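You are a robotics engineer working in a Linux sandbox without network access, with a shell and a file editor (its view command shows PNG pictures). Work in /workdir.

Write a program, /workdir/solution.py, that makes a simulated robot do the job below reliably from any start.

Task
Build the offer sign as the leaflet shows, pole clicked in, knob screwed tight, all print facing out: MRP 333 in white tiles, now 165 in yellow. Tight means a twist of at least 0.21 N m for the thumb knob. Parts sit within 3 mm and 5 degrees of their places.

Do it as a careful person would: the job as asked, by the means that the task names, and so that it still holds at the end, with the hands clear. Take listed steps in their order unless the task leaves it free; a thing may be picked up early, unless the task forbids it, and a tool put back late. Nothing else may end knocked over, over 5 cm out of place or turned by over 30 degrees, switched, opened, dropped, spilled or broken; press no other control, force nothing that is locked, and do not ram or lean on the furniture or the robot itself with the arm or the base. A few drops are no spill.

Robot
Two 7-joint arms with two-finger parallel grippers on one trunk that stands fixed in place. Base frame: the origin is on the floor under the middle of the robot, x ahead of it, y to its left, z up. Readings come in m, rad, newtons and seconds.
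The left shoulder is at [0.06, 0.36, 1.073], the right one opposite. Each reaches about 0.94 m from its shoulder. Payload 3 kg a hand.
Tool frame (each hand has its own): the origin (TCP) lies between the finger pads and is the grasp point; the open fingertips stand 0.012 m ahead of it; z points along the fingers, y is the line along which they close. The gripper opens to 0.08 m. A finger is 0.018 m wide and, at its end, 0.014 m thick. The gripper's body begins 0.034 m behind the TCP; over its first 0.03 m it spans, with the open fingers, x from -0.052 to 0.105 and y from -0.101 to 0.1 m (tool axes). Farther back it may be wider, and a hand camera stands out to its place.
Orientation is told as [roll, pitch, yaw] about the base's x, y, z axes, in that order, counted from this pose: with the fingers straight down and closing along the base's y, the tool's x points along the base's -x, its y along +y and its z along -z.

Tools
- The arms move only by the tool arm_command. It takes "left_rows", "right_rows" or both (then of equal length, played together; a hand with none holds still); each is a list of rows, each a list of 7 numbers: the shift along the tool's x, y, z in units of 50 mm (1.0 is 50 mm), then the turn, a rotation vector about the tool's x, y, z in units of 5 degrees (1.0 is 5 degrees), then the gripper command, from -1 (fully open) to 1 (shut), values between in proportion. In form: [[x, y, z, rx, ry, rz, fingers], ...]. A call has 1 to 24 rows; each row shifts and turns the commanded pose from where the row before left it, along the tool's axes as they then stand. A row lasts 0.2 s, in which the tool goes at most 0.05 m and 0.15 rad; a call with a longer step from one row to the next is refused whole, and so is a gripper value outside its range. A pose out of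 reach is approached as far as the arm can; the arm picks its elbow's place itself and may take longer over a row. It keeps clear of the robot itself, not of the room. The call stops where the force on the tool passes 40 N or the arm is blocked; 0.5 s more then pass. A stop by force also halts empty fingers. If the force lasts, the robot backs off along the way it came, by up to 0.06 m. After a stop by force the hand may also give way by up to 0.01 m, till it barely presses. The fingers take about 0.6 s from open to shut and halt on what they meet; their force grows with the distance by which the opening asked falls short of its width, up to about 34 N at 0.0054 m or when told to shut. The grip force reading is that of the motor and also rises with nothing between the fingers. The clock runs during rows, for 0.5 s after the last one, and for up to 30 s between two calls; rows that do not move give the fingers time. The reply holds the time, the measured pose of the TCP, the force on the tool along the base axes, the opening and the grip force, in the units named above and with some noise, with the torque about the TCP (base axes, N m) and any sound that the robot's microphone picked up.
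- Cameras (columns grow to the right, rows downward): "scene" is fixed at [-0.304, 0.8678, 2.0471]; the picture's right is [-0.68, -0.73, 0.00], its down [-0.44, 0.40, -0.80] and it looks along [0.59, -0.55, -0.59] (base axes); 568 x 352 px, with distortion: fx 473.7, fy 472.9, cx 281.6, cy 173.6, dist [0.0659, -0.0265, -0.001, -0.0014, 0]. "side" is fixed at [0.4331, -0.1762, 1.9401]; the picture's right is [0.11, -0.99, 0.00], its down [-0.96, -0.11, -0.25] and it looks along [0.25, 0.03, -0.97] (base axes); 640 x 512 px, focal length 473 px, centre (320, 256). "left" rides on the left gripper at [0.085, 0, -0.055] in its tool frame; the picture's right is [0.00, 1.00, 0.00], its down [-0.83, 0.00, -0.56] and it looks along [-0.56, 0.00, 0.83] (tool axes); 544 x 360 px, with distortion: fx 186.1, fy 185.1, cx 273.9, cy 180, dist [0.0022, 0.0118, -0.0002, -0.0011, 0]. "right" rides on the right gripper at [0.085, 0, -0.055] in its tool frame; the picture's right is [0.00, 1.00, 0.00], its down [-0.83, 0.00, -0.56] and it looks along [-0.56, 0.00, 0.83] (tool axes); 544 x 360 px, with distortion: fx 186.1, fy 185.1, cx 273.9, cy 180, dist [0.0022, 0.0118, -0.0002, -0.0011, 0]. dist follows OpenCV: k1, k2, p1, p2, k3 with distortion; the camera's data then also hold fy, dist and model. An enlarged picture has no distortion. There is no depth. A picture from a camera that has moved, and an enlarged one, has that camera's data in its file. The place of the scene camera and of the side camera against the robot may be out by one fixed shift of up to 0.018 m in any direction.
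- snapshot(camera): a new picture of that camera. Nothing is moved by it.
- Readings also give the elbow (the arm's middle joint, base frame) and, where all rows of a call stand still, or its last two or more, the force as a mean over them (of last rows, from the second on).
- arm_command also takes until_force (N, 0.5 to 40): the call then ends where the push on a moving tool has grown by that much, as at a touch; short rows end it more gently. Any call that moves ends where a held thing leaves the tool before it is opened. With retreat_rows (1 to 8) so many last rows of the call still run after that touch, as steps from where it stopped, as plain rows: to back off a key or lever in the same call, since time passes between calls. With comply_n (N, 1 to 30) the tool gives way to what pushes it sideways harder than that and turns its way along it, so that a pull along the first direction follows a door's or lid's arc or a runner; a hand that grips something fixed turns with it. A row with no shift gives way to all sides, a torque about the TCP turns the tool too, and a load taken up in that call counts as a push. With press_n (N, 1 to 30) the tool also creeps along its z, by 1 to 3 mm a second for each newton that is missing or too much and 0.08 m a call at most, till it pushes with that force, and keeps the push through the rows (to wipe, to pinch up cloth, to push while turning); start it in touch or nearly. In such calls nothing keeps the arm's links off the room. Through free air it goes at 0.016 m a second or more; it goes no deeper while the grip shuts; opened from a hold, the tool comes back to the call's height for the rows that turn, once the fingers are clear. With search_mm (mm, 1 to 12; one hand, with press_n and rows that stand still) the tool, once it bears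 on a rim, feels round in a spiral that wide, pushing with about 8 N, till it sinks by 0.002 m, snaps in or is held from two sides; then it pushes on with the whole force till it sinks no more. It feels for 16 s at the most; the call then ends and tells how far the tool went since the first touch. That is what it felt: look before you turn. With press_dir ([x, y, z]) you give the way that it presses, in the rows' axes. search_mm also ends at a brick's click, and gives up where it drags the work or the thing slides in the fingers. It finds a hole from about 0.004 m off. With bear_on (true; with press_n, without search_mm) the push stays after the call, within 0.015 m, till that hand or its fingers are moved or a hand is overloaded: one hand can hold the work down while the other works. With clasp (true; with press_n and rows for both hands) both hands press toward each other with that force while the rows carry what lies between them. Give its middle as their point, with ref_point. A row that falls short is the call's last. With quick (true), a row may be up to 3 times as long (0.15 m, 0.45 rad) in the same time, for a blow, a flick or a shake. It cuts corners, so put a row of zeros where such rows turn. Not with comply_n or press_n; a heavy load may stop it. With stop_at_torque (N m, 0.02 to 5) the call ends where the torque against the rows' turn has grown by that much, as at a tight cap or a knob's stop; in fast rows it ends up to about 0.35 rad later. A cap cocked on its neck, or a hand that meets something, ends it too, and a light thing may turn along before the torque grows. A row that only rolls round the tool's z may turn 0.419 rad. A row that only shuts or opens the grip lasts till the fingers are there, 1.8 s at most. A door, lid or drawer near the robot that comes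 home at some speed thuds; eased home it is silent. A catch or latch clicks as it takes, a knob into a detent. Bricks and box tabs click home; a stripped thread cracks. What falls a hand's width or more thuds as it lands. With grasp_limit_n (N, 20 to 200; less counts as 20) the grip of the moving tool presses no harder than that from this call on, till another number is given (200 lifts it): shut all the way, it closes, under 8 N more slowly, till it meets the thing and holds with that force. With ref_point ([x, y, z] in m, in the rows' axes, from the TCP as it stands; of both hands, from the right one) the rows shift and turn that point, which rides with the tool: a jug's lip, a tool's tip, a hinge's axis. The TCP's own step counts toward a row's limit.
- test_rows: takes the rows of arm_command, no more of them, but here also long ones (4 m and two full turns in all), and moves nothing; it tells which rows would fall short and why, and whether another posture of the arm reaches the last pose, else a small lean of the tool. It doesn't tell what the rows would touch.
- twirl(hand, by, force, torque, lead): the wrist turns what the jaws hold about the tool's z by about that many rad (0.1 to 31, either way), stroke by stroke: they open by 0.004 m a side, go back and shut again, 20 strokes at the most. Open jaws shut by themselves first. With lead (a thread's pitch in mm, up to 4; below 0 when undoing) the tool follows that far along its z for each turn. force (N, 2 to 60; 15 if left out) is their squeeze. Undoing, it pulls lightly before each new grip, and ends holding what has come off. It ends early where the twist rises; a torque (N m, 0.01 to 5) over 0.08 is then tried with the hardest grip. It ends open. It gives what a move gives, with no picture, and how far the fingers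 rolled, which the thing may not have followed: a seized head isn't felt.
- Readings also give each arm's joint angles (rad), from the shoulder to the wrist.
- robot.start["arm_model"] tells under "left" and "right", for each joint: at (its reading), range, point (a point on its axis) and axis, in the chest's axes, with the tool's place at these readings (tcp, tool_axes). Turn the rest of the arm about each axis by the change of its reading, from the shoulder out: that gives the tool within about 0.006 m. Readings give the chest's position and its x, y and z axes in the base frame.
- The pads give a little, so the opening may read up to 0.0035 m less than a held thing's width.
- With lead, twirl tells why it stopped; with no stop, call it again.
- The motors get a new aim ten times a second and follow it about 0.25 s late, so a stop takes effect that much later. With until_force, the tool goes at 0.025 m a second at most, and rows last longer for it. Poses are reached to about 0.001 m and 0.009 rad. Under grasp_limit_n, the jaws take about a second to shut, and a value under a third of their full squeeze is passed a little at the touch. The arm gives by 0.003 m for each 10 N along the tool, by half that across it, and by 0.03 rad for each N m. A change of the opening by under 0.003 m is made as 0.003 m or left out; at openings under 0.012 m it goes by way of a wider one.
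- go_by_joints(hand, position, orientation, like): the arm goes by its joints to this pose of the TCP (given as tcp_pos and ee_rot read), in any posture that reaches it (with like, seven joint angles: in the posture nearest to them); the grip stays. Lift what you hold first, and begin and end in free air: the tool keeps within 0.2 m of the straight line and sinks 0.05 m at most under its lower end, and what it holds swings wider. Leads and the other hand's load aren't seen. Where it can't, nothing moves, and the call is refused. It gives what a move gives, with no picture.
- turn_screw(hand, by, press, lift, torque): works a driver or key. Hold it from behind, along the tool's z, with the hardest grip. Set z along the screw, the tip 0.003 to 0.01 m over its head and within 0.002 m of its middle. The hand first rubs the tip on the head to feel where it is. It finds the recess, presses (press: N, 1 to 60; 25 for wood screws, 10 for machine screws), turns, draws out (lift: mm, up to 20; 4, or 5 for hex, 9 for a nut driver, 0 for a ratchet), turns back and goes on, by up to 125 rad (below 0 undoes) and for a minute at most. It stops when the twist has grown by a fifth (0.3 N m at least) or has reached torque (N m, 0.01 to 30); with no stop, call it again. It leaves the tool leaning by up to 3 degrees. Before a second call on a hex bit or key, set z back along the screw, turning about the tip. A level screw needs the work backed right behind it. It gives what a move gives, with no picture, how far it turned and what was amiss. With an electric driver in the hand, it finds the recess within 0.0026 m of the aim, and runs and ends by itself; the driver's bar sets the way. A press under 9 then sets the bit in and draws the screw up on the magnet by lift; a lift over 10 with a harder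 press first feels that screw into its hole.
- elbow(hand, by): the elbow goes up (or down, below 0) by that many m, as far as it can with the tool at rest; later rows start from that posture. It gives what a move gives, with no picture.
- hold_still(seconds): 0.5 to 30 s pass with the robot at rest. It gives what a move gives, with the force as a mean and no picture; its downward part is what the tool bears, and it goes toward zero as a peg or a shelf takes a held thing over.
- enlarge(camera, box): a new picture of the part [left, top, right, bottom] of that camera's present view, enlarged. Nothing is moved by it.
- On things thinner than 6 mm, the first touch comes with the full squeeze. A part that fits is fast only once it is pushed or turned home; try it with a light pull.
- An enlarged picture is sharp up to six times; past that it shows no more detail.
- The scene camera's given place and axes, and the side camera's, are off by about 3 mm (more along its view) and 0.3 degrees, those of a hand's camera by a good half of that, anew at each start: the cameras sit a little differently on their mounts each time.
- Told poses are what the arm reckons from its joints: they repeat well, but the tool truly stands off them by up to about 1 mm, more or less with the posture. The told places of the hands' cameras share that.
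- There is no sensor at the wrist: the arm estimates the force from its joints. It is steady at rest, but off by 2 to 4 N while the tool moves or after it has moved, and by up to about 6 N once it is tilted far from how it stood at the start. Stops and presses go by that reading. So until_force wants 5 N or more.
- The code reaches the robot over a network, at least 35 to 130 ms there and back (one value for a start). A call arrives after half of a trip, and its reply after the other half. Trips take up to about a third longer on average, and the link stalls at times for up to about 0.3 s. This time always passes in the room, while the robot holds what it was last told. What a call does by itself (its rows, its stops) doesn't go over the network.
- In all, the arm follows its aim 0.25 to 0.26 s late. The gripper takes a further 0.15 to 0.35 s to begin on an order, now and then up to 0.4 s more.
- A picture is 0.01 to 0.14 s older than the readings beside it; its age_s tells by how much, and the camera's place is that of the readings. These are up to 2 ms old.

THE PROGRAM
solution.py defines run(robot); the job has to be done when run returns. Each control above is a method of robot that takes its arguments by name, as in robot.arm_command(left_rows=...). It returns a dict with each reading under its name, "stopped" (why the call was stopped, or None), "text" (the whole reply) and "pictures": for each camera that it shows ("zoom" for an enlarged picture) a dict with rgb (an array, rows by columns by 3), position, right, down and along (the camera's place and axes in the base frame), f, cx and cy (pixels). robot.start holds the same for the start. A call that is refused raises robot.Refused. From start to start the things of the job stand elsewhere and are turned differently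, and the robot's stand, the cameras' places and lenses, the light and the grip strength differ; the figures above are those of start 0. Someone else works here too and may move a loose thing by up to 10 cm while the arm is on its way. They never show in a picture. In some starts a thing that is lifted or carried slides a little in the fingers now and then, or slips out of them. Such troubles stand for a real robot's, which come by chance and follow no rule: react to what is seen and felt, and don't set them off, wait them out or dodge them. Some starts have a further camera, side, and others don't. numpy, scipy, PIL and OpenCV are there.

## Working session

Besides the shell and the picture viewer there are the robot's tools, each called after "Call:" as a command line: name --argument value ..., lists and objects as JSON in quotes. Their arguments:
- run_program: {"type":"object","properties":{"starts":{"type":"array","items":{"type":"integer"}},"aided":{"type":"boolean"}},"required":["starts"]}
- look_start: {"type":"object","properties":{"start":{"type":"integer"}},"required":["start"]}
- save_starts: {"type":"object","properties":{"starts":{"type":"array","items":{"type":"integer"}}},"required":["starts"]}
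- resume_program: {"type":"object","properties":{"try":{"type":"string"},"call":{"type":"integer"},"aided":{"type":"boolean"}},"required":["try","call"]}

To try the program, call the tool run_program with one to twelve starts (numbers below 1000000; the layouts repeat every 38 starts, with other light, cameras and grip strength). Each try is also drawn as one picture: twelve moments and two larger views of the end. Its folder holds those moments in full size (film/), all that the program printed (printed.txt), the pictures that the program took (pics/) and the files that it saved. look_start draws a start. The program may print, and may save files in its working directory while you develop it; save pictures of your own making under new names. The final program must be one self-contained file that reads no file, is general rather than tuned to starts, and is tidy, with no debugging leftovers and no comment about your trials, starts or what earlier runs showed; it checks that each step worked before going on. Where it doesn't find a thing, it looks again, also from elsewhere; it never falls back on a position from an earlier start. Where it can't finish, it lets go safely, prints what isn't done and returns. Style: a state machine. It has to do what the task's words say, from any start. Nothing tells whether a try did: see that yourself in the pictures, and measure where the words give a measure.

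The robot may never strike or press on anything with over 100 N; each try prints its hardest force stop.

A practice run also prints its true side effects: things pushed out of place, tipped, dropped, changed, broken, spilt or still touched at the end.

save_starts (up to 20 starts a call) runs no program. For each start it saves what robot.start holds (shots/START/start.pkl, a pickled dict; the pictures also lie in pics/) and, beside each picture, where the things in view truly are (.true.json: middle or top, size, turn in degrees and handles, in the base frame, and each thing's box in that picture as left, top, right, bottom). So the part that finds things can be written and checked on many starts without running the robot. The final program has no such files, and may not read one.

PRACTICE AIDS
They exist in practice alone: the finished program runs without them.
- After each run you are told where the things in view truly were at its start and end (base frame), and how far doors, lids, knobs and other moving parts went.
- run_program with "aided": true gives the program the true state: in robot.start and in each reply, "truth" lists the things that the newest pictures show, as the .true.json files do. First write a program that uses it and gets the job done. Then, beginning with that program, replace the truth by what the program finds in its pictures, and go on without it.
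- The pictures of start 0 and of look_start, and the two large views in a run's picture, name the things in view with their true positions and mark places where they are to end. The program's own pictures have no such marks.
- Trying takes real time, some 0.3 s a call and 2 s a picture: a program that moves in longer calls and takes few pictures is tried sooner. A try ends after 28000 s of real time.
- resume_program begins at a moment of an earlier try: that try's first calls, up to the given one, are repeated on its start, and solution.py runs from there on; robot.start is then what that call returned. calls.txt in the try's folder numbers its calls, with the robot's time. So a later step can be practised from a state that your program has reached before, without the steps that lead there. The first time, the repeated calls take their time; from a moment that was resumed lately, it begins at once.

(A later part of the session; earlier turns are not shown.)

Call:
run_program --starts '[190,191,192,193,194,195,196,197,198,200]' --aided true

```text
start 190: the program ran to its end; ended at 2250 s after 1041 calls; force stops 0; side effects: none; picture: runs/043_start190/film.png
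truly, at the start (base frame, m): sign foot middle [0.785, -0.107, 0.9], turned -101.0 degrees; sign frame middle [0.814, -0.353, 0.944], turned -90.0 degrees; name plate middle [0.695, -0.305, 0.906], turned -90.0 degrees; offer disc middle [0.715, -0.415, 0.929], turned -90.0 degrees; white number three tile middle [0.702, 0.299, 0.905], turned -90.0 degrees; white number three tile middle [0.702, 0.185, 0.905], turned -90.0 degrees; white number three tile middle [0.702, 0.071, 0.905], turned -90.0 degrees; yellow number one tile middle [0.758, 0.185, 0.914], turned -90.0 degrees; yellow number six tile middle [0.758, 0.071, 0.914], turned -90.0 degrees; yellow number five tile middle [0.758, 0.299, 0.914], turned -90.0 degrees; sign pole middle [0.85, -0.493, 0.974], turned -90.0 degrees; thumb knob middle [0.657, -0.396, 0.888], turned -45.0 degrees; white number eight tile middle [0.702, 0.242, 0.905], turned -90.0 degrees; white number two tile middle [0.702, 0.128, 0.905], turned -90.0 degrees; yellow number seven tile middle [0.758, 0.242, 0.914], turned -90.0 degrees; yellow number eight tile middle [0.758, 0.128, 0.914], turned -90.0 degrees
truly, at the end (base frame, m): sign foot middle [0.732, -0.11, 0.9], turned -101.0 degrees; sign frame middle [0.742, -0.111, 1.003], turned -103.0 degrees; name plate middle [0.763, -0.07, 1.071], turned -103.0 degrees; offer disc middle [0.74, -0.179, 1.094], turned -103.0 degrees; white number three tile middle [0.729, -0.113, 1.028], turned -102.0 degrees; white number three tile middle [0.712, -0.188, 1.028], turned -103.0 degrees; white number three tile middle [0.72, -0.15, 1.028], turned -102.0 degrees; yellow number one tile middle [0.71, -0.085, 0.977], turned -103.0 degrees; yellow number six tile middle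 [0.7, -0.132, 0.977], turned -103.0 degrees; yellow number five tile middle [0.689, -0.179, 0.977], turned -103.0 degrees; sign pole middle [0.773, -0.118, 0.979], turned -12.0 degrees; thumb knob middle [0.773, -0.118, 1.073], turned -5.0 degrees
Setback: the right arm was stopped: the held thing left the tool.
Setback: the yellow tile does not sit home.
Setback: the right arm was stopped: the held thing left the tool.
Setback: the white tile is not where it was.
Setback: the left arm was stopped: stopped in row 2 (left hand): the force on the tool changed by as much as was asked; the commanded pose now lies on the row's line, as far along as the tool got.
Setback: the left arm was stopped: stopped in row 2 (left hand): the force on the tool changed by as much as was asked; the commanded pose now lies on the row's line, as far along as the tool got.
Setback: the right arm was stopped: stopped in row 3 (right hand): the force on the tool changed by as much as was asked; the commanded pose now lies on the row's line, as far along as the tool got.
Setback: the right arm was stopped: stopped in row 2 (right hand): the force on the tool changed by as much as was asked; the commanded pose now lies on the row's line, as far along as the tool got.
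Setback: the right arm was stopped: the held thing left the tool.
The sign is built.

start 191: the program ran to its end; ended at 5285 s after 2153 calls; force stops 0; side effects: none; picture: runs/043_start191/film.png
truly, at the start (base frame, m): sign foot middle [0.759, -0.046, 0.9], turned -91.0 degrees; sign frame middle [0.761, -0.287, 0.944], turned -93.0 degrees; name plate middle [0.644, -0.234, 0.906], turned -93.0 degrees; offer disc middle [0.659, -0.344, 0.929], turned -93.0 degrees; white number three tile middle [0.652, 0.349, 0.905], turned -90.0 degrees; white number three tile middle [0.652, 0.235, 0.905], turned -90.0 degrees; white number three tile middle [0.652, 0.121, 0.905], turned -90.0 degrees; yellow number one tile middle [0.708, 0.235, 0.914], turned -90.0 degrees; yellow number six tile middle [0.708, 0.121, 0.914], turned -90.0 degrees; yellow number five tile middle [0.708, 0.349, 0.914], turned -90.0 degrees; sign pole middle [0.79, -0.429, 0.974], turned -93.0 degrees; thumb knob middle [0.913, -0.401, 0.888], turned -25.0 degrees; white number eight tile middle [0.652, 0.292, 0.905], turned -90.0 degrees; white number two tile middle [0.652, 0.178, 0.905], turned -90.0 degrees; yellow number seven tile middle [0.708, 0.292, 0.914], turned -90.0 degrees; yellow number eight tile middle [0.708, 0.178, 0.914], turned -90.0 degrees
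truly, at the end (base frame, m): sign foot middle [0.699, -0.046, 0.9], turned -91.0 degrees; sign frame middle [0.71, -0.046, 1.003], turned -91.0 degrees; name plate middle [0.722, -0.002, 1.071], turned -91.0 degrees; offer disc middle [0.719, -0.113, 1.094], turned -91.0 degrees; white number three tile middle [0.697, -0.051, 1.028], turned -91.0 degrees; white number three tile middle [0.696, -0.089, 1.028], turned -91.0 degrees; white number three tile middle [0.68, -0.101, 0.89], turned -120.0 degrees; yellow number one tile middle [0.673, -0.027, 0.977], turned -91.0 degrees; yellow number six tile middle [0.673, -0.075, 0.977], turned -91.0 degrees; yellow number five tile middle [0.671, -0.123, 0.977], turned -91.0 degrees; sign pole middle [0.741, -0.047, 0.979], turned -91.0 degrees; thumb knob middle [0.741, -0.047, 1.073], turned -76.0 degrees; white number eight tile middle [0.653, 0.291, 0.905], turned -89.0 degrees
truly, parts that move: spray bottle trigger turns from 0 (shut) to 20 (open) degrees: -0 at the start, -0 to -0 on the way, -0 at the end
Setback: the right arm was stopped: the held thing left the tool.
Setback: the left arm was stopped: the held thing left the tool.
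Setback: the right arm was stopped: the held thing left the tool.
Setback: no hand can bring the white tile to its place.
Setback: no hand can bring the white tile to its place.
Setback: no hand can bring the white tile to its place.
Setback: no hand can bring the white tile to its place.
Setback: no hand can bring the white tile to its place.
Setback: no hand can bring the white tile to its place.
The white tile is nowhere to be seen.
The sign is built.

start 192: the program ran to its end; ended at 1969 s after 1067 calls; force stops 1, the hardest at 55 N; side effects: none; picture: runs/043_start192/film.png
truly, at the start (base frame, m): sign foot middle [0.764, 0.04, 0.9], turned -75.0 degrees; sign frame middle [0.814, -0.203, 0.944], turned -90.0 degrees; name plate middle [0.695, -0.155, 0.906], turned -90.0 degrees; offer disc middle [0.715, -0.265, 0.929], turned -90.0 degrees; white number three tile middle [0.702, 0.449, 0.905], turned -90.0 degrees; white number three tile middle [0.702, 0.335, 0.905], turned -90.0 degrees; white number three tile middle [0.702, 0.221, 0.905], turned -90.0 degrees; yellow number one tile middle [0.758, 0.335, 0.914], turned -90.0 degrees; yellow number six tile middle [0.758, 0.221, 0.914], turned -90.0 degrees; yellow number five tile middle [0.758, 0.449, 0.914], turned -90.0 degrees; sign pole middle [0.85, -0.343, 0.974], turned -90.0 degrees; thumb knob middle [0.882, -0.422, 0.888], turned 46.0 degrees; white number eight tile middle [0.702, 0.392, 0.905], turned -90.0 degrees; yellow number seven tile middle [0.758, 0.392, 0.914], turned -90.0 degrees; white number two tile middle [0.702, 0.278, 0.905], turned -90.0 degrees; number tile holder middle [0.73, 0.335, 0.887], turned -90.0 degrees
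truly, at the end (base frame, m): sign foot middle [0.698, 0.04, 0.9], turned -75.0 degrees; sign frame middle [0.708, 0.043, 1.003], turned -75.0 degrees; name plate middle [0.707, 0.088, 1.071], turned -75.0 degrees; offer disc middle [0.736, -0.018, 1.094], turned -75.0 degrees; white number three tile middle [0.696, 0.035, 1.028], turned -75.0 degrees; white number three tile middle [0.707, -0.002, 1.028], turned -75.0 degrees; white number three tile middle [0.716, -0.038, 1.028], turned -75.0 degrees; yellow number one tile middle [0.667, 0.052, 0.977], turned -75.0 degrees; yellow number six tile middle [0.708, 0.573, 0.878], turned -90.0 degrees; yellow number five tile middle [0.692, -0.041, 0.977], turned -75.0 degrees; sign pole middle [0.738, 0.051, 0.979], turned -75.0 degrees; thumb knob middle [0.738, 0.051, 1.073], turned 70.0 degrees; white number eight tile middle [0.701, 0.394, 0.905], turned -92.0 degrees
Setback: the right arm was stopped: the held thing left the tool.
Setback: the right arm was stopped: stopped in row 2 (right hand): the held thing left the tool; the commanded pose is now the measured one.
Setback: the right arm was stopped: stopped in row 1 (right hand): the held thing left the tool; the commanded pose is now the measured one.
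Setback: the left arm was stopped: the held thing left the tool.
Setback: the fingers did not close on the yellow tile.
Setback: the yellow tile did not go in.
Setback: the yellow tile did not go in.
Setback: the left arm was stopped: stopped in row 6 (left hand): the held thing left the tool; the commanded pose is now the measured one.
Setback: the white tile did not go in.
Setback: the right arm was stopped: the held thing left the tool.
The sign is built.

start 193: the program ran to its end; ended at 2246 s after 1135 calls; force stops 0; side effects: none; picture: runs/043_start193/film.png
truly, at the start (base frame, m): sign foot middle [0.776, -0.02, 0.9], turned -86.0 degrees; sign frame middle [0.814, -0.253, 0.944], turned -90.0 degrees; name plate middle [0.695, -0.205, 0.906], turned -90.0 degrees; offer disc middle [0.715, -0.315, 0.929], turned -90.0 degrees; white number three tile middle [0.702, 0.399, 0.905], turned -90.0 degrees; white number three tile middle [0.702, 0.285, 0.905], turned -90.0 degrees; white number three tile middle [0.702, 0.171, 0.905], turned -90.0 degrees; yellow number one tile middle [0.758, 0.285, 0.914], turned -90.0 degrees; yellow number six tile middle [0.758, 0.171, 0.914], turned -90.0 degrees; yellow number five tile middle [0.758, 0.399, 0.914], turned -90.0 degrees; sign pole middle [0.85, -0.393, 0.974], turned -90.0 degrees; thumb knob middle [0.696, -0.474, 0.888], turned -43.0 degrees; sign parts holder middle [0.77, -0.275, 0.895], turned -90.0 degrees; white number two tile middle [0.702, 0.228, 0.905], turned -90.0 degrees; white number eight tile middle [0.702, 0.342, 0.905], turned -90.0 degrees; number tile holder middle [0.73, 0.285, 0.887], turned -90.0 degrees
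truly, at the end (base frame, m): sign foot middle [0.702, -0.024, 0.9], turned -83.0 degrees; sign frame middle [0.713, -0.023, 1.003], turned -82.0 degrees; name plate middle [0.718, 0.021, 1.071], turned -82.0 degrees; offer disc middle [0.732, -0.087, 1.094], turned -82.0 degrees; white number three tile middle [0.701, -0.029, 1.028], turned -82.0 degrees; white number three tile middle [0.706, -0.067, 1.028], turned -82.0 degrees; white number three tile middle [0.711, -0.105, 1.028], turned -82.0 degrees; yellow number one tile middle [0.674, -0.009, 0.977], turned -83.0 degrees; yellow number six tile middle [0.68, -0.056, 0.977], turned -82.0 degrees; yellow number five tile middle [0.687, -0.104, 0.977], turned -82.0 degrees; sign pole middle [0.744, -0.019, 0.979], turned 8.0 degrees; thumb knob middle [0.744, -0.019, 1.073], turned -20.0 degrees; white number eight tile middle [0.702, 0.342, 0.905], turned -90.0 degrees
truly, parts that move: spray bottle trigger turns from 0 (shut) to 20 (open) degrees: -0 at the start, -0 to -0 on the way, -0 at the end
Setback: the left arm was stopped: the held thing left the tool.
Setback: the yellow tile did not go in.
Setback: the left arm was stopped: the held thing left the tool.
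Setback: the yellow tile is not where it was.
Setback: the yellow tile is not where it was.
Setback: the left arm was stopped: the held thing left the tool.
Setback: no hand can bring the yellow tile to its place.
Setback: no hand can bring the yellow tile to its place.
Setback: no hand can bring the yellow tile to its place.
Setback: no hand can bring the yellow tile to its place.
Setback: the yellow tile is the other way round.
The sign is built.

start 194: the program ran to its end; ended at 2719 s after 1375 calls; force stops 0; side effects: none; picture: runs/043_start194/film.png
truly, at the start (base frame, m): sign foot middle [0.746, 0.039, 0.9], turned -94.0 degrees; sign frame middle [0.767, -0.218, 0.944], turned -90.0 degrees; name plate middle [0.648, -0.171, 0.906], turned -90.0 degrees; offer disc middle [0.669, -0.281, 0.929], turned -90.0 degrees; white number three tile middle [0.652, 0.449, 0.905], turned -90.0 degrees; white number three tile middle [0.652, 0.335, 0.905], turned -90.0 degrees; white number three tile middle [0.652, 0.221, 0.905], turned -90.0 degrees; yellow number one tile middle [0.708, 0.335, 0.914], turned -90.0 degrees; yellow number six tile middle [0.708, 0.221, 0.914], turned -90.0 degrees; yellow number five tile middle [0.708, 0.449, 0.914], turned -90.0 degrees; sign pole middle [0.804, -0.358, 0.974], turned -90.0 degrees; thumb knob middle [0.911, -0.295, 0.888], turned -79.0 degrees; white number two tile middle [0.652, 0.278, 0.905], turned -90.0 degrees; white number eight tile middle [0.652, 0.392, 0.905], turned -90.0 degrees; yellow number eight tile middle [0.708, 0.278, 0.914], turned -90.0 degrees; yellow number seven tile middle [0.708, 0.392, 0.914], turned -90.0 degrees
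truly, at the end (base frame, m): sign foot middle [0.707, 0.026, 0.9], turned -96.0 degrees; sign frame middle [0.718, 0.024, 1.003], turned -95.0 degrees; name plate middle [0.681, -0.154, 0.886], turned -94.0 degrees; offer disc middle [0.723, -0.043, 1.094], turned -95.0 degrees; white number three tile middle [0.705, 0.02, 1.028], turned -95.0 degrees; white number three tile middle [0.701, -0.018, 1.028], turned -95.0 degrees; white number three tile middle [0.698, -0.055, 1.027], turned -95.0 degrees; yellow number one tile middle [0.683, 0.046, 0.977], turned -95.0 degrees; yellow number six tile middle [0.68, -0.002, 0.977], turned -95.0 degrees; yellow number five tile middle [0.673, -0.049, 0.977], turned -95.0 degrees; sign pole middle [0.749, 0.021, 0.979], turned -96.0 degrees; thumb knob middle [0.749, 0.021, 1.073], turned -117.0 degrees; white number eight tile middle [0.652, 0.392, 0.905], turned -90.0 degrees; yellow number seven tile middle [0.708, 0.392, 0.914], turned -90.0 degrees; white number two tile middle [0.652, 0.278, 0.905], turned -90.0 degrees; number tile holder middle [0.68, 0.335, 0.887], turned -90.0 degrees
truly, parts that move: spray bottle trigger turns from 0 (shut) to 20 (open) degrees: -0 at the start, -0 to -0 on the way, -0 at the end
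Setback: the left arm was stopped: the held thing left the tool.
Setback: the yellow tile did not go in.
Setback: the left arm was stopped: stopped in row 2 (left hand): the held thing left the tool; the commanded pose is now the measured one.
Setback: the frame is not where it was.
Setback: the yellow tile does not sit home.
Setback: the yellow tile does not sit home.
Setback: the yellow tile does not sit home.
Setback: the yellow tile does not sit home.
Setback: the yellow tile does not sit home.
Setback: the yellow tile does not sit home.
Setback: the left arm was stopped: the held thing left the tool.
Setback: the white tile did not go in.
Setback: the white tile did not go in.
Setback: the white tile did not go in.
Setback: the left arm was stopped: the held thing left the tool.
Setback: no hand can bring the name plate to its place.
Setback: no hand can bring the name plate to its place.
Setback: no hand can bring the name plate to its place.
Setback: no hand can bring the name plate to its place.
Setback: no hand can bring the name plate to its place.
Setback: no hand can bring the name plate to its place.
The name plate is nowhere to be seen.
The sign is built.

start 195: the program ran to its end; ended at 1432 s after 751 calls; force stops 0; side effects: none; picture: runs/043_start195/film.png
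truly, at the start (base frame, m): sign foot middle [0.74, -0.008, 0.9], turned -90.0 degrees; sign frame middle [0.763, -0.296, 0.944], turned 85.0 degrees; name plate middle [0.648, -0.231, 0.906], turned -97.0 degrees; offer disc middle [0.654, -0.343, 0.929], turned -97.0 degrees; white number three tile middle [0.652, 0.399, 0.905], turned -90.0 degrees; white number three tile middle [0.652, 0.285, 0.905], turned -90.0 degrees; white number three tile middle [0.652, 0.171, 0.905], turned -90.0 degrees; yellow number one tile middle [0.708, 0.285, 0.914], turned -90.0 degrees; yellow number six tile middle [0.708, 0.171, 0.914], turned -90.0 degrees; yellow number five tile middle [0.708, 0.399, 0.914], turned -90.0 degrees; sign pole middle [0.778, -0.437, 0.974], turned -97.0 degrees; thumb knob middle [0.681, -0.221, 0.896], turned 79.0 degrees; yellow number eight tile middle [0.708, 0.228, 0.914], turned -90.0 degrees; white number two tile middle [0.652, 0.228, 0.905], turned -90.0 degrees; yellow number seven tile middle [0.708, 0.342, 0.914], turned -90.0 degrees; white number eight tile middle [0.652, 0.342, 0.905], turned -90.0 degrees
truly, at the end (base frame, m): sign foot middle [0.684, 0.003, 0.9], turned -91.0 degrees; sign frame middle [0.694, 0.003, 1.003], turned -91.0 degrees; name plate middle [0.706, 0.046, 1.071], turned -91.0 degrees; offer disc middle [0.702, -0.064, 1.094], turned -91.0 degrees; white number three tile middle [0.681, -0.002, 1.028], turned -91.0 degrees; white number three tile middle [0.68, -0.04, 1.028], turned -91.0 degrees; white number three tile middle [0.68, -0.078, 1.028], turned -91.0 degrees; yellow number one tile middle [0.658, 0.022, 0.977], turned -91.0 degrees; yellow number six tile middle [0.657, -0.025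, 0.977], turned -91.0 degrees; yellow number five tile middle [0.656, -0.074, 0.977], turned -91.0 degrees; sign pole middle [0.726, 0.002, 0.979], turned -91.0 degrees; thumb knob middle [0.726, 0.002, 1.073], turned 90.0 degrees; white number eight tile middle [0.652, 0.342, 0.905], turned -90.0 degrees; yellow number seven tile middle [0.708, 0.342, 0.914], turned -90.0 degrees
truly, parts that move: spray bottle trigger turns from 0 (shut) to 20 (open) degrees: -0 at the start, -0 to -0 on the way, -0 at the end
Setback: the foot is not where it was.
Setback: the right arm was stopped: the held thing left the tool.
Setback: the left arm was stopped: the held thing left the tool.
Setback: no hand can bring the yellow tile to its place.
Setback: the left arm was stopped: the held thing left the tool.
Setback: the white tile is the other way round.
The sign is built.

start 196: the program ran to its end; ended at 1895 s after 1035 calls; force stops 0; side effects: none; picture: runs/043_start196/film.png
truly, at the start (base frame, m): sign foot middle [0.709, 0.092, 0.9], turned -103.0 degrees; sign frame middle [0.764, -0.153, 0.944], turned -90.0 degrees; name plate middle [0.645, -0.105, 0.906], turned -90.0 degrees; offer disc middle [0.665, -0.215, 0.929], turned -90.0 degrees; white number three tile middle [0.652, 0.499, 0.905], turned -90.0 degrees; white number three tile middle [0.652, 0.385, 0.905], turned -90.0 degrees; white number three tile middle [0.652, 0.271, 0.905], turned -90.0 degrees; yellow number one tile middle [0.708, 0.385, 0.914], turned -90.0 degrees; yellow number six tile middle [0.708, 0.271, 0.914], turned -90.0 degrees; yellow number five tile middle [0.708, 0.499, 0.914], turned -90.0 degrees; sign pole middle [0.8, -0.293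, 0.974], turned -90.0 degrees; thumb knob middle [0.905, -0.2, 0.888], turned -132.0 degrees; white number two tile middle [0.652, 0.328, 0.905], turned -90.0 degrees; white number eight tile middle [0.652, 0.442, 0.905], turned -90.0 degrees; yellow number eight tile middle [0.708, 0.328, 0.914], turned -90.0 degrees; number tile holder middle [0.68, 0.385, 0.887], turned -90.0 degrees
truly, at the end (base frame, m): sign foot middle [0.69, 0.093, 0.9], turned -102.0 degrees; sign frame middle [0.701, 0.09, 1.003], turned -102.0 degrees; name plate middle [0.72, 0.13, 1.071], turned -102.0 degrees; offer disc middle [0.698, 0.023, 1.094], turned -102.0 degrees; white number three tile middle [0.687, 0.088, 1.028], turned -102.0 degrees; white number three tile middle [0.679, 0.051, 1.028], turned -102.0 degrees; white number three tile middle [0.671, 0.013, 1.028], turned -102.0 degrees; yellow number one tile middle [0.668, 0.116, 0.977], turned -102.0 degrees; yellow number six tile middle [0.659, 0.069, 0.977], turned -102.0 degrees; yellow number five tile middle [0.623, 0.648, 0.878], turned -30.0 degrees; sign pole middle [0.731, 0.084, 0.979], turned -102.0 degrees; thumb knob middle [0.731, 0.084, 1.073], turned -133.0 degrees; white number eight tile middle [0.653, 0.442, 0.905], turned -90.0 degrees; white number two tile middle [0.652, 0.328, 0.905], turned -90.0 degrees; yellow number seven tile middle [0.709, 0.442, 0.914], turned -90.0 degrees; number tile holder middle [0.681, 0.385, 0.887], turned -90.0 degrees
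truly, parts that move: spray bottle trigger turns from 0 (shut) to 20 (open) degrees: -0 at the start, -0 to -0 on the way, -0 at the end
Setback: the left arm was stopped: stopped in row 5 (left hand): the held thing left the tool; the commanded pose is now the measured one.
Setback: the left arm was stopped: stopped in row 9 (left hand): the held thing left the tool; the commanded pose is now the measured one.
Setback: the yellow tile did not go in.
Setback: the left arm was stopped: the held thing left the tool.
Setback: the yellow tile is not where it was.
Setback: the left arm was stopped: the held thing left the tool.
Setback: the yellow tile did not go in.
Setback: the yellow tile is the other way round.
Setback: the yellow tile is the other way round.
Setback: the yellow tile is the other way round.
Setback: the left arm fell short.
Setback: the left arm fell short.
Setback: the left arm fell short.
Setback: the left arm fell short.
Setback: the left arm fell short.
Setback: the left arm fell short.
Setback: the left arm fell short.
Setback: the left arm fell short.
Setback: the left arm was stopped: the held thing left the tool.
Setback: no hand can bring the white tile to its place.
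The sign is built.

start 197: the program ran to its end; ended at 3623 s after 1568 calls; force stops 0; side effects: none; picture: runs/043_start197/film.png
truly, at the start (base frame, m): sign foot middle [0.683, 0.031, 0.9], turned -83.0 degrees; sign frame middle [0.714, -0.203, 0.944], turned -90.0 degrees; name plate middle [0.595, -0.155, 0.906], turned -90.0 degrees; offer disc middle [0.615, -0.265, 0.929], turned -90.0 degrees; white number three tile middle [0.602, 0.449, 0.905], turned -90.0 degrees; white number three tile middle [0.602, 0.335, 0.905], turned -90.0 degrees; white number three tile middle [0.602, 0.221, 0.905], turned -90.0 degrees; yellow number one tile middle [0.658, 0.335, 0.914], turned -90.0 degrees; yellow number six tile middle [0.658, 0.221, 0.914], turned -90.0 degrees; yellow number five tile middle [0.658, 0.449, 0.914], turned -90.0 degrees; sign pole middle [0.75, -0.343, 0.974], turned -90.0 degrees; thumb knob middle [0.555, -0.335, 0.888], turned 99.0 degrees; white number two tile middle [0.602, 0.278, 0.905], turned -90.0 degrees; white number eight tile middle [0.602, 0.392, 0.905], turned -90.0 degrees; sign parts holder middle [0.67, -0.225, 0.895], turned -90.0 degrees; yellow number eight tile middle [0.658, 0.278, 0.914], turned -90.0 degrees
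truly, at the end (base frame, m): sign foot middle [0.683, 0.031, 0.9], turned -83.0 degrees; sign frame middle [0.694, 0.033, 1.003], turned -83.0 degrees; name plate middle [0.7, 0.077, 1.071], turned -83.0 degrees; offer disc middle [0.712, -0.032, 1.094], turned -83.0 degrees; white number three tile middle [0.682, 0.026, 1.028], turned -83.0 degrees; white number three tile middle [0.671, 0.166, 0.878], turned -179.0 degrees; white number three tile middle [0.691, -0.049, 1.028], turned -83.0 degrees; yellow number one tile middle [0.655, 0.047, 0.977], turned -83.0 degrees; yellow number six tile middle [0.661, -0.001, 0.977], turned -83.0 degrees; yellow number five tile middle [0.667, -0.048, 0.977], turned -83.0 degrees; sign pole middle [0.725, 0.036, 0.979], turned -83.0 degrees; thumb knob middle [0.725, 0.036, 1.073], turned 86.0 degrees; white number eight tile middle [0.602, 0.392, 0.905], turned -90.0 degrees; yellow number seven tile middle [0.658, 0.392, 0.914], turned -90.0 degrees; white number two tile middle [0.602, 0.278, 0.905], turned -90.0 degrees; number tile holder middle [0.63, 0.335, 0.887], turned -90.0 degrees
truly, parts that move: spray bottle trigger turns from 0 (shut) to 20 (open) degrees: -0 at the start, -0 to -0 on the way, -0 at the end
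Setback: the left arm was stopped: the held thing left the tool.
Setback: the yellow tile is the other way round.
Setback: the yellow tile is the other way round.
Setback: the left arm was stopped: the held thing left the tool.
Setback: no hand can bring the white tile to its place.
Setback: no hand can bring the white tile to its place.
Setback: no hand can bring the white tile to its place.
Setback: no hand can bring the white tile to its place.
Setback: no hand can bring the white tile to its place.
Setback: no hand can bring the white tile to its place.
The white tile is nowhere to be seen.
Setback: the left arm was stopped: the held thing left the tool.
The sign is built.

start 198: the program ran to its end; ended at 1530 s after 867 calls; force stops 0; side effects: sponge was pushed out of place; picture: runs/043_start198/film.png
truly, at the start (base frame, m): sign foot middle [0.677, 0.0, 0.9], turned -94.0 degrees; sign frame middle [0.714, -0.253, 0.944], turned -90.0 degrees; name plate middle [0.595, -0.205, 0.906], turned -90.0 degrees; offer disc middle [0.615, -0.315, 0.929], turned -90.0 degrees; white number three tile middle [0.602, 0.399, 0.905], turned -90.0 degrees; white number three tile middle [0.602, 0.285, 0.905], turned -90.0 degrees; white number three tile middle [0.602, 0.171, 0.905], turned -90.0 degrees; yellow number one tile middle [0.658, 0.285, 0.914], turned -90.0 degrees; yellow number six tile middle [0.658, 0.171, 0.914], turned -90.0 degrees; yellow number five tile middle [0.658, 0.399, 0.914], turned -90.0 degrees; sign pole middle [0.75, -0.393, 0.974], turned -90.0 degrees; thumb knob middle [0.75, -0.457, 0.888], turned -138.0 degrees; white number two tile middle [0.602, 0.228, 0.905], turned -90.0 degrees; white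 number eight tile middle [0.602, 0.342, 0.905], turned -90.0 degrees; yellow number eight tile middle [0.658, 0.228, 0.914], turned -90.0 degrees; yellow number seven tile middle [0.658, 0.342, 0.914], turned -90.0 degrees
truly, at the end (base frame, m): sign foot middle [0.651, 0.017, 0.9], turned -111.0 degrees; sign frame middle [0.661, 0.013, 1.003], turned -111.0 degrees; name plate middle [0.686, 0.049, 1.071], turned -111.0 degrees; offer disc middle [0.647, -0.053, 1.094], turned -111.0 degrees; white number three tile middle [0.647, 0.012, 1.028], turned -111.0 degrees; white number three tile middle [0.633, -0.023, 1.028], turned -111.0 degrees; white number three tile middle [0.619, -0.058, 1.028], turned -111.0 degrees; yellow number one tile middle [0.633, 0.044, 0.977], turned -111.0 degrees; yellow number six tile middle [0.616, -0.001, 0.977], turned -111.0 degrees; yellow number five tile middle [0.599, -0.046, 0.977], turned -111.0 degrees; sign pole middle [0.69, 0.002, 0.979], turned -21.0 degrees; thumb knob middle [0.69, 0.002, 1.073], turned -126.0 degrees; white number eight tile middle [0.602, 0.342, 0.905], turned -90.0 degrees; yellow number seven tile middle [0.658, 0.342, 0.914], turned -90.0 degrees; number tile holder middle [0.63, 0.285, 0.887], turned -90.0 degrees; white number two tile middle [0.602, 0.228, 0.905], turned -90.0 degrees
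truly, parts that move: spray bottle trigger turns from 0 (shut) to 20 (open) degrees: -0 at the start, -0 to -0 on the way, -0 at the end
Setback: the left arm was stopped: the held thing left the tool.
Setback: the left arm was stopped: the held thing left the tool.
Setback: the right arm was stopped: the held thing left the tool.
Setback: the disc is the other way round.
Setback: the disc did not go in.
Setback: the disc did not go in.
Setback: the disc did not go in.
Setback: the disc is the other way round.
Setback: the disc did not go in.
Setback: the disc did not go in.
Setback: the disc did not go in.
Setback: the frame is not where it was.
The sign is built.

start 200: the program ran to its end; ended at 4781 s after 1339 calls; force stops 0; side effects: sg knob on the floor; picture: runs/043_start200/film.png
truly, at the start (base frame, m): sign foot middle [0.656, 0.087, 0.9], turned -96.0 degrees; sign frame middle [0.679, -0.352, 0.942], turned 90.0 degrees; name plate middle [0.595, -0.105, 0.906], turned -90.0 degrees; offer disc middle [0.615, -0.215, 0.929], turned -90.0 degrees; white number three tile middle [0.602, 0.499, 0.905], turned -90.0 degrees; white number three tile middle [0.602, 0.385, 0.905], turned -90.0 degrees; white number three tile middle [0.602, 0.271, 0.905], turned -90.0 degrees; yellow number one tile middle [0.658, 0.385, 0.914], turned -90.0 degrees; yellow number six tile middle [0.658, 0.271, 0.914], turned -90.0 degrees; yellow number five tile middle [0.658, 0.499, 0.914], turned -90.0 degrees; sign pole middle [0.75, -0.293, 0.974], turned -90.0 degrees; thumb knob middle [0.536, -0.096, 0.888], turned -142.0 degrees; sign parts holder middle [0.67, -0.175, 0.895], turned -90.0 degrees; white number two tile middle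 [0.602, 0.328, 0.905], turned -90.0 degrees; white number eight tile middle [0.602, 0.442, 0.905], turned -90.0 degrees; yellow number eight tile middle [0.658, 0.328, 0.914], turned -90.0 degrees
truly, at the end (base frame, m): sign foot middle [0.656, 0.087, 0.9], turned -97.0 degrees; sign frame middle [0.667, 0.085, 1.002], turned -96.0 degrees; name plate middle [0.595, -0.105, 0.906], turned -90.0 degrees; offer disc middle [0.615, -0.215, 0.929], turned -90.0 degrees; white number three tile middle [0.602, 0.499, 0.905], turned -90.0 degrees; white number three tile middle [0.602, 0.385, 0.905], turned -90.0 degrees; white number three tile middle [0.602, 0.271, 0.905], turned -90.0 degrees; yellow number one tile middle [0.658, 0.385, 0.914], turned -90.0 degrees; yellow number six tile middle [0.658, 0.271, 0.914], turned -90.0 degrees; yellow number five tile middle [0.658, 0.499, 0.914], turned -90.0 degrees; sign pole middle [0.697, 0.082, 0.979], turned -96.0 degrees; thumb knob middle [0.47, -0.107, 0.012], turned -142.0 degrees; white number eight tile middle [0.602, 0.442, 0.905], turned -90.0 degrees; yellow number seven tile middle [0.658, 0.442, 0.914], turned -90.0 degrees; white number two tile middle [0.602, 0.328, 0.905], turned -90.0 degrees; number tile holder middle [0.63, 0.385, 0.887], turned -90.0 degrees
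truly, parts that move: spray bottle trigger turns from 0 (shut) to 20 (open) degrees: -0 at the start, -0 to -0 on the way, -0 at the end
Setback: the left arm was stopped: the held thing left the tool.
Setback: no hand can bring the knob to its place.
Setback: the left arm was stopped: stopped in row 7 (left hand): the arm was blocked (forearm on something outside); the commanded pose is now the measured one.
Setback: no hand can bring the knob to its place.
Setback: no hand can bring the knob to its place.
Setback: the left arm was stopped: stopped in row 1 (left hand): the arm was blocked (forearm on something outside); the commanded pose is now the measured one.
The knob is nowhere to be seen.
Not done: knob screwed tight; yellow 1 in the now row; yellow 6 in the now row; yellow 5 in the now row; white 3 in the MRP row; white 3 in the MRP row; white 3 in the MRP row; name plate in the frame; disc in the frame.
```

```bash
cd /workdir; f(){ grep -v "^ *o[0-9]* fit\|^ *o[0-9]* find\|look_for\|route rows\| carry $\| recover $\| release $\| grasp $\| insert $" runs/043_start$1/log.txt | cut -c1-185; }; f 192 | awk '/FORCED DROP/{n++} n>=2' | awk '{print} /SKIPPED/{exit}' | grep "^#.*approach\|SETB\|FORCED\|SKIP\|stopped in\|gap\|look_round" | cut -c1-170 | head -90
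```

```text
   FORCED DROP at [ 759.1  221.7 1053.2] gap 0.0
   SETBACK the left arm was stopped: the held thing left the tool 
      look_round True 0.53  err [-0.5 12.7  5.6] h173 tilt22
#346 773s/1084s approach left yellow tile 6 lean 3 cost 0.26 -> FISH MAKESHIFT at [18.   0.  38.2] y[ 0.  1. -0.] z[-0.9  0.1  0.4] w8 put lean 0
      gap 3.6
       left arm_command #367 ['stopped in row 4 (left hand): the force on the tool passed i'] [-1.2, 0.5, 4.2] 0.004
      look_round True 0.67  err [ 0.2 -0.2 -0.6] h0 tilt0
#382 845s/1173s approach left yellow tile 6 lean 28 cost 1.05 -> frame
       left arm_command #390 ['stopped in row 3 (left hand): touch; the commanded pose now '] [-1.1, 1.1, -1.4] 0.0428
       left arm_command #397 ['stopped in row 3 (left hand): touch; the commanded pose now '] [-2.3, 2.4, 1.0] 0.0428
   SETBACK the fingers did not close on the yellow tile 
      look_round True 0.64  err [-0.8 -1.2 -0.1] h0 tilt90
#424 910s/1242s approach left yellow tile 6 lean 46 cost 7.15 -> tile rack MAKESHIFT at [ 0.  12.6 59.5] y[-1.  0. -0.] z[ 0.  -0.7 -0.7] w39 put lean 44
       left arm_command #435 ['stopped in row 8 (left hand): touch; the commanded pose now '] [-1.4, 0.7, 1.3] 0.0486
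      gap 38.8
       left arm_command #453 ['stopped in row 5 (left hand): touch; the commanded pose now '] [-2.1, 2.8, -0.2] 0.0388
   SETBACK the yellow tile did not go in height 16.1
   SETBACK the yellow tile did not go in height 14.5
#486 999s/1349s approach left yellow tile 6 lean 0 cost 2.63 -> tile rack
      gap 3.2
#520 1050s/1410s approach left yellow tile 6 lean 28 cost 1.06 -> frame
      gap 39.2
#559 1111s/1481s approach left yellow tile 5 lean 28 cost 1.06 -> frame
       left arm_command #574 ['stopped in row 3 (left hand): touch; the commanded pose now '] [0.3, 1.6, -0.5] 0.0432
      gap 39.2
       left arm_command #600 ['stopped in row 7 (left hand): touch; the commanded pose now '] [-1.6, 0.4, 0.0] 0.0
#603 1164s/1544s approach left white tile 3 lean 28 cost 1.06 -> frame
      gap 28.8
#645 1223s/1605s approach left white tile 3 lean 28 cost 1.06 -> frame
      gap 29.2
#682 1265s/1654s approach left white tile 3 lean 0 cost 2.59 -> tile rack
      gap 3.2
#711 1306s/1704s approach left white tile 3 lean 28 cost 1.06 -> frame
      gap 28.8
       left arm_command #730 ['heard: thud', 'stopped in row 6 (left hand): the held thing left the tool; '] [-1.9, 1.5, -1.3] 0.0
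   SETBACK the left arm was stopped: stopped in row 6 (left hand): the held thing left the tool; the commanded pose is now the measured one 
      look_round True 0.61  err [-0.  -0.2 -0.1] h41 tilt90
#749 1376s/1815s approach left white tile 3 lean 7 cost 0.17 -> FISH MAKESHIFT at [21.6 -3.7 21.3] y[ 0. -0.  1.] z[-1.   0.1  0. ] w47 put lean 0
      gap 41.8
       left arm_command #768 ['stopped in row 8 (left hand): touch; the commanded pose now '] [0.0, 2.6, 0.0] 0.0418
      look_round True 0.67  err [ 0.7 -0.9 -0.1] h135 tilt90
#783 1443s/1893s approach left white tile 3 lean 45 cost 3.31 -> tile rack
      gap 4.0
       left arm_command #808 ['stopped in row 5 (left hand): touch; the commanded pose now '] [1.0, 1.9, -0.8] 0.004
   SETBACK the white tile did not go in height 16.6
       left arm_command #816 ['stopped in row 8 (left hand): touch; the commanded pose now '] [0.1, 1.4, 0.5] 0.004
      look_round True 0.64  err [ 0.4 -0.8 -0.1] h-9 tilt90
#830 1531s/2011s approach left white tile 3 lean 45 cost 3.89 -> tile rack
      gap 3.4
       left arm_command #857 ['stopped in row 10 (left hand): touch; the commanded pose now'] [1.5, 1.0, -1.1] 0.0032
#859 1573s/2062s approach left white tile 3 lean 21 cost 1.28 -> frame
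      gap 29.2
#900 1637s/2138s approach right name plate  lean 27 cost 1.64 -> frame
      gap 3.6
#932 1679s/2191s approach right disc  lean 36 cost 1.54 -> frame
      gap 4.2
   FORCED DROP at [ 761.8 -129.2 1121.3] gap 0.0
   SETBACK the right arm was stopped: the held thing left the tool 
      look_round False 0.40 
      look_round False 0.37 
      look_round False 0.29 
      look_round True 0.55  err [ 0.5 -0.1  0.7] h0 tilt66
#1024 1911s/2470s approach right disc  lean 20 cost 1.41 -> frame
      gap 4.2
```

```bash
cd /workdir && awk '/FORCED DROP/{n++} n>=2' runs/043_start192/log.txt | head -48 | cut -c1-210; cat src/45_digits.py | sed -n 5,44p; sed -n '/^def ink_on_face/,$p' src/43_fallen.py
```

```text
   FORCED DROP at [ 759.1  221.7 1053.2] gap 0.0
      go failed left [757.7 334.8 973.2] miss [   0.2 -113.1   80.6] 0.8deg spare 100 twist -43 swing [ 0. -0.  0.] q [0.14, 0.54, 0.08, 1.35, -0.04, 1.25, -1.36]
   SETBACK the left arm was stopped: the held thing left the tool 
#324 727s/1015s recover 
#326 730s/1016s search yellow tile
      o066 fit yellow tile 0.23 moved [ 0.4  0.5 -2.7] 6.3deg  err [ 0.1 55.9 -1.7] h3 tilt0 FAILED
      o067 fit yellow tile 0.10 moved [-0.1 -0.1  6.1] 1.6deg  err [-0.3 -8.7  2.1] h-0 tilt22 FAILED
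      o068 tum05 far 3 0.31 0.31 0.30 0.31 at [758.4 241.4 924.5] y [ 1.  -0.  -0.1] z [ 0.   0.9 -0.4]  err [ 0.4 12.4  4.5] h168 tilt22 8s
      o069 tum06 close 3 0.37 0.37 0.31 0.32 at [757.5 240.7 924.9] y [ 1.  -0.  -0.1] z [ 0.   0.9 -0.4]  err [-0.5 11.7  4.9] h170 tilt22 6s
      look_round True 0.53  err [-0.5 12.7  5.6] h173 tilt22
#346 773s/1084s approach left yellow tile 6 lean 3 cost 0.26 -> FISH MAKESHIFT at [18.   0.  38.2] y[ 0.  1. -0.] z[-0.9  0.1  0.4] w8 put lean 0
      o070 fit yellow tile 0.78 moved [ 1.4 -0.3  0.2] 1.4deg  err [ 0.9 12.4  5.9] h176 tilt22 
      o071 fit yellow tile 0.64 moved [ 0.4 -0.1  0.3] 0.6deg  err [ 1.2 12.4  6.2] h176 tilt22 
#351 794s/1096s grasp 
      gap 3.6
#359 802s/1105s carry 
#359 802s/1105s lay_down 
      o072 held yellow tile 1 0.51/0.67/0.64 moved [ 0.5 12.4 -4.7] 13.5deg  err [ 1.3 25.2 15. ] h-166 tilt22
      way [[79, 29, 82], [71, 10, 90], [-44, -13, 124], [-263, -19, 93], [-258, -55, 60]]
       left arm_command #367 ['stopped in row 4 (left hand): the force on the tool passed i'] [-1.2, 0.5, 4.2] 0.004
#369 816s/1131s search yellow tile
      o073 tum07 far 3 0.63 0.63 0.63 0.58 at [679.9 573.5 907.3] y [ 1. -0. -0.] z [ 0. -0.  1.]  err [-0.1  0.5  0.3] h-1 tilt0 6s
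      o074 tum08 close 3 0.67 0.67 0.67 0.67 at [680.1 572.8 906.3] y [ 1.  0. -0.] z [0. 0. 1.]  err [ 0.1 -0.2 -0.7] h0 tilt0 14s
      look_round True 0.67  err [ 0.2 -0.2 -0.6] h0 tilt0
#382 845s/1173s approach left yellow tile 6 lean 28 cost 1.05 -> frame
      o075 fit yellow tile 0.87 moved [-0.4 -0.2  1. ] 0.4deg  err [-0.3 -0.4  0.4] h-0 tilt0 
      o076 fit yellow tile 0.83 moved [ 0.2  0.1 -0.1] 0.1deg  err [-0.  -0.2  0.4] h-0 tilt0 
#387 856s/1180s grasp 
       left arm_command #390 ['stopped in row 3 (left hand): touch; the commanded pose now '] [-1.1, 1.1, -1.4] 0.0428
       left arm_command #397 ['stopped in row 3 (left hand): touch; the commanded pose now '] [-2.3, 2.4, 1.0] 0.0428
   SETBACK the fingers did not close on the yellow tile 
#405 872s/1191s recover 
#409 877s/1194s search yellow tile
      o077 fit yellow tile 0.12 moved [0.2 2.  6.6] 0.4deg  err [ 12.7 -44.4   6.4] h-0 tilt1 FAILED
      o078 tum09 far 3 0.67 0.66 0.68 at [647.7 617.3 878.5] y [-0. -0.  1.] z [-1. -0. -0.]  err [-1.3 -0.7  0.5] h0 tilt90 15s
      o079 tum10 close 3 0.63 0.62 0.59 0.59 at [648.2 616.8 877.3] y [0. 0. 1.] z [-1. -0.  0.]  err [-0.8 -1.2 -0.7] h0 tilt90 7s
      look_round True 0.64  err [-0.8 -1.2 -0.1] h0 tilt90
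#424 910s/1242s approach left yellow tile 6 lean 46 cost 7.15 -> tile rack MAKESHIFT at [ 0.  12.6 59.5] y[-1.  0. -0.] z[ 0.  -0.7 -0.7] w39 put lean 44
      o080 fit yellow tile 0.89 moved [0.3 0.1 0.6] 0.3deg  err [-0.5 -1.2  0.5] h-0 tilt90 
      o081 fit yellow tile 0.80 moved [-0.2  0.1 -0.3] 0.5deg  err [-0.6 -1.1  0.3] h-0 tilt90 
#429 920s/1249s grasp 
       left arm_command #435 ['stopped in row 8 (left hand): touch; the commanded pose now '] [-1.4, 0.7, 1.3] 0.0486
      gap 38.8
#437 930s/1257s carry 
      way [[-282, -111, 36], [-227, -36, 65], [-152, -36, 162], [-5, 44, 165], [5, 50, 106], [1, 14, 100]]
#442 942s/1276s align 
      o082 fit tile rack 0.29 moved [-2.8  0.4 -0.1] 1.2deg  err [ 1.9 -2.1  2.1] h1 tilt0 
      o083 side 0.51 bias [ 1.1 -0.4  0.7] span 402 slant 56 yaw 66
# ---------------------------------------------------------------------------

DIGITS = "1235678"
GLYPHS = np.array([list(word) for word in """
    ########## ...####... ..######.. #########. ...#####.. ########## ..######..
    ########## .########. .########. #########. .########. ########## .########.
    ########## .########. ########## #########. .########. ########## .###..###.
    ...####### ####..#### .##...#### ###....... ###....##. ......#### ####..####
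    ...####### ......#### ......#### ###....... ###....... .....####. .###..###.
    ...####### ......###. .....####. ########.. ###.####.. .....####. .########.
    ...####### .....####. ....####.. #########. #########. ....####.. .########.
    ...####### .....###.. ....#####. ####..#### ########## ....####.. .########.
    ...####### ....###... ......#### ......#### ####...### ...####... ####..####
    ...####### ...####... ......#### ......#### ####...### ...####... ###....###
    ...####### .#####.... ####..#### ####..#### ####..#### ..####.... ####..####
    ...####### #########. ########## #########. .######### ..####.... ##########
    ...####### ########## .########. .########. .########. .#####.... .########.
    ...####### ########## ..######.. ..#####... ...####... .####..... ..#####...
""".split()]).reshape(14, len(DIGITS), 10).transpose(1, 0, 2) == "#"


def read_digit(shape, pose, view):
    """The digit on the front of a tile, or None."""
    right, _, top = shape.corners.max(axis=0) / MM
    x, z = np.meshgrid(np.arange(2.5 - right, right - 2.5, 0.4), np.arange(top - 1.5, SLOT_DEPTH + 1.5, -0.4))
    pixels = view.project(carry(pose, np.stack([x, np.full_like(x, -2), z], axis=-1) * MM))[0]
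    if not view.inside(pixels, 0).all():
        return None
    face = cv2.GaussianBlur(view.sample(view.rgb[..., 1].astype(np.float32), pixels), (0, 0), 1.0)
    face /= cv2.morphologyEx(face, cv2.MORPH_CLOSE, np.ones((35, 35))) + 1
    dark = np.percentile(face, 5)
    count, labels, boxes, _ = cv2.connectedComponentsWithStats((face < (dark + 1) / 2).astype(np.uint8))
    if count < 2 or dark > 0.7:
        return None
    largest = 1 + np.argmax(boxes[1:, cv2.CC_STAT_AREA])
    left, upper, width, height = boxes[largest, :4]
    ink = (labels == largest)[upper:upper + height, left:left + width].astype(np.float32)
    ink = cv2.resize(ink, (10, 14), interpolation=cv2.INTER_AREA)
    misfits = np.abs(GLYPHS - ink).mean(axis=(1, 2))
    return DIGITS[np.argmin(misfits)] if misfits.min() < 0.2 and height > 0.6 * len(face) else None
def ink_on_face(shape, pose, view, others):
    """Points of the card's face that the view shows, and how much each differs from the ground."""
    sight = unit(carry(invert(pose), view.eye) - shape.middle)
    right, _, top = shape.corners.max(axis=0)
    spots = np.array([(x, 0.0, z) for x, z in product(np.arange(-right, right, 1.5 * MM), np.arange(0, top, 1.5 * MM))])
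    spots = spots[np.all([shape.depth(np.eye(4), spots + 3 * MM * way) < 0 for way in (EX, EZ, -EX, -EZ)], axis=0)]
    spots = spots + 2 * MM * np.sign(sight[1]) * EY
    spots = spots[view.sees(carry(pose, spots), others) & (abs(sight[1]) > 0.3)]
    if len(spots) < 60:
        return spots[:0], np.zeros(0)
    shade = np.log(view.sample(view.rgb[..., 1], view.project(carry(pose, spots))[0]) + 6.0)
    return spots, ramp(abs(shade - np.median(shade)), 0.35, 0.6)


def oriented(shape, pose, views, others):
    """The pose, turned over or end for end if a card's print or the pole's stud shows that it lies so."""
    if shape is POLE:
        ends = [pose, turned_about(pose, (0, 0, 85 * MM), pose[:3, 0] * math.pi)]
        scores = [fit(STUD, end, views, freedoms(move=(1, 1, 1)), [(POLE, end), *others], tries=2).score for end in ends]
        return ends[1] if scores[1] > scores[0] + 0.1 else pose
    if shape not in CARDS:
        return pose
    spots, ink = (np.concatenate(column) for column in zip(*(ink_on_face(shape, pose, view, others) for view in views)))
    half, low, high = np.array(PRINTS[shape]) * MM
    flips = [turned_about(np.eye(4), shape.middle, axis * math.pi) for axis in (0 * EZ, EZ, EX, EY)][:2 if shape is DISC else 4]
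    scores = []
    for flip in flips:
        x, y, z = carry(flip, spots).T
        scores.append(np.sum((ink - 0.15) * ((y < 0) & (abs(x) < half) & (z > low) & (z < high))))
    return pose @ flips[np.argmax(scores)] if max(scores) > scores[0] + 6 else pose
```

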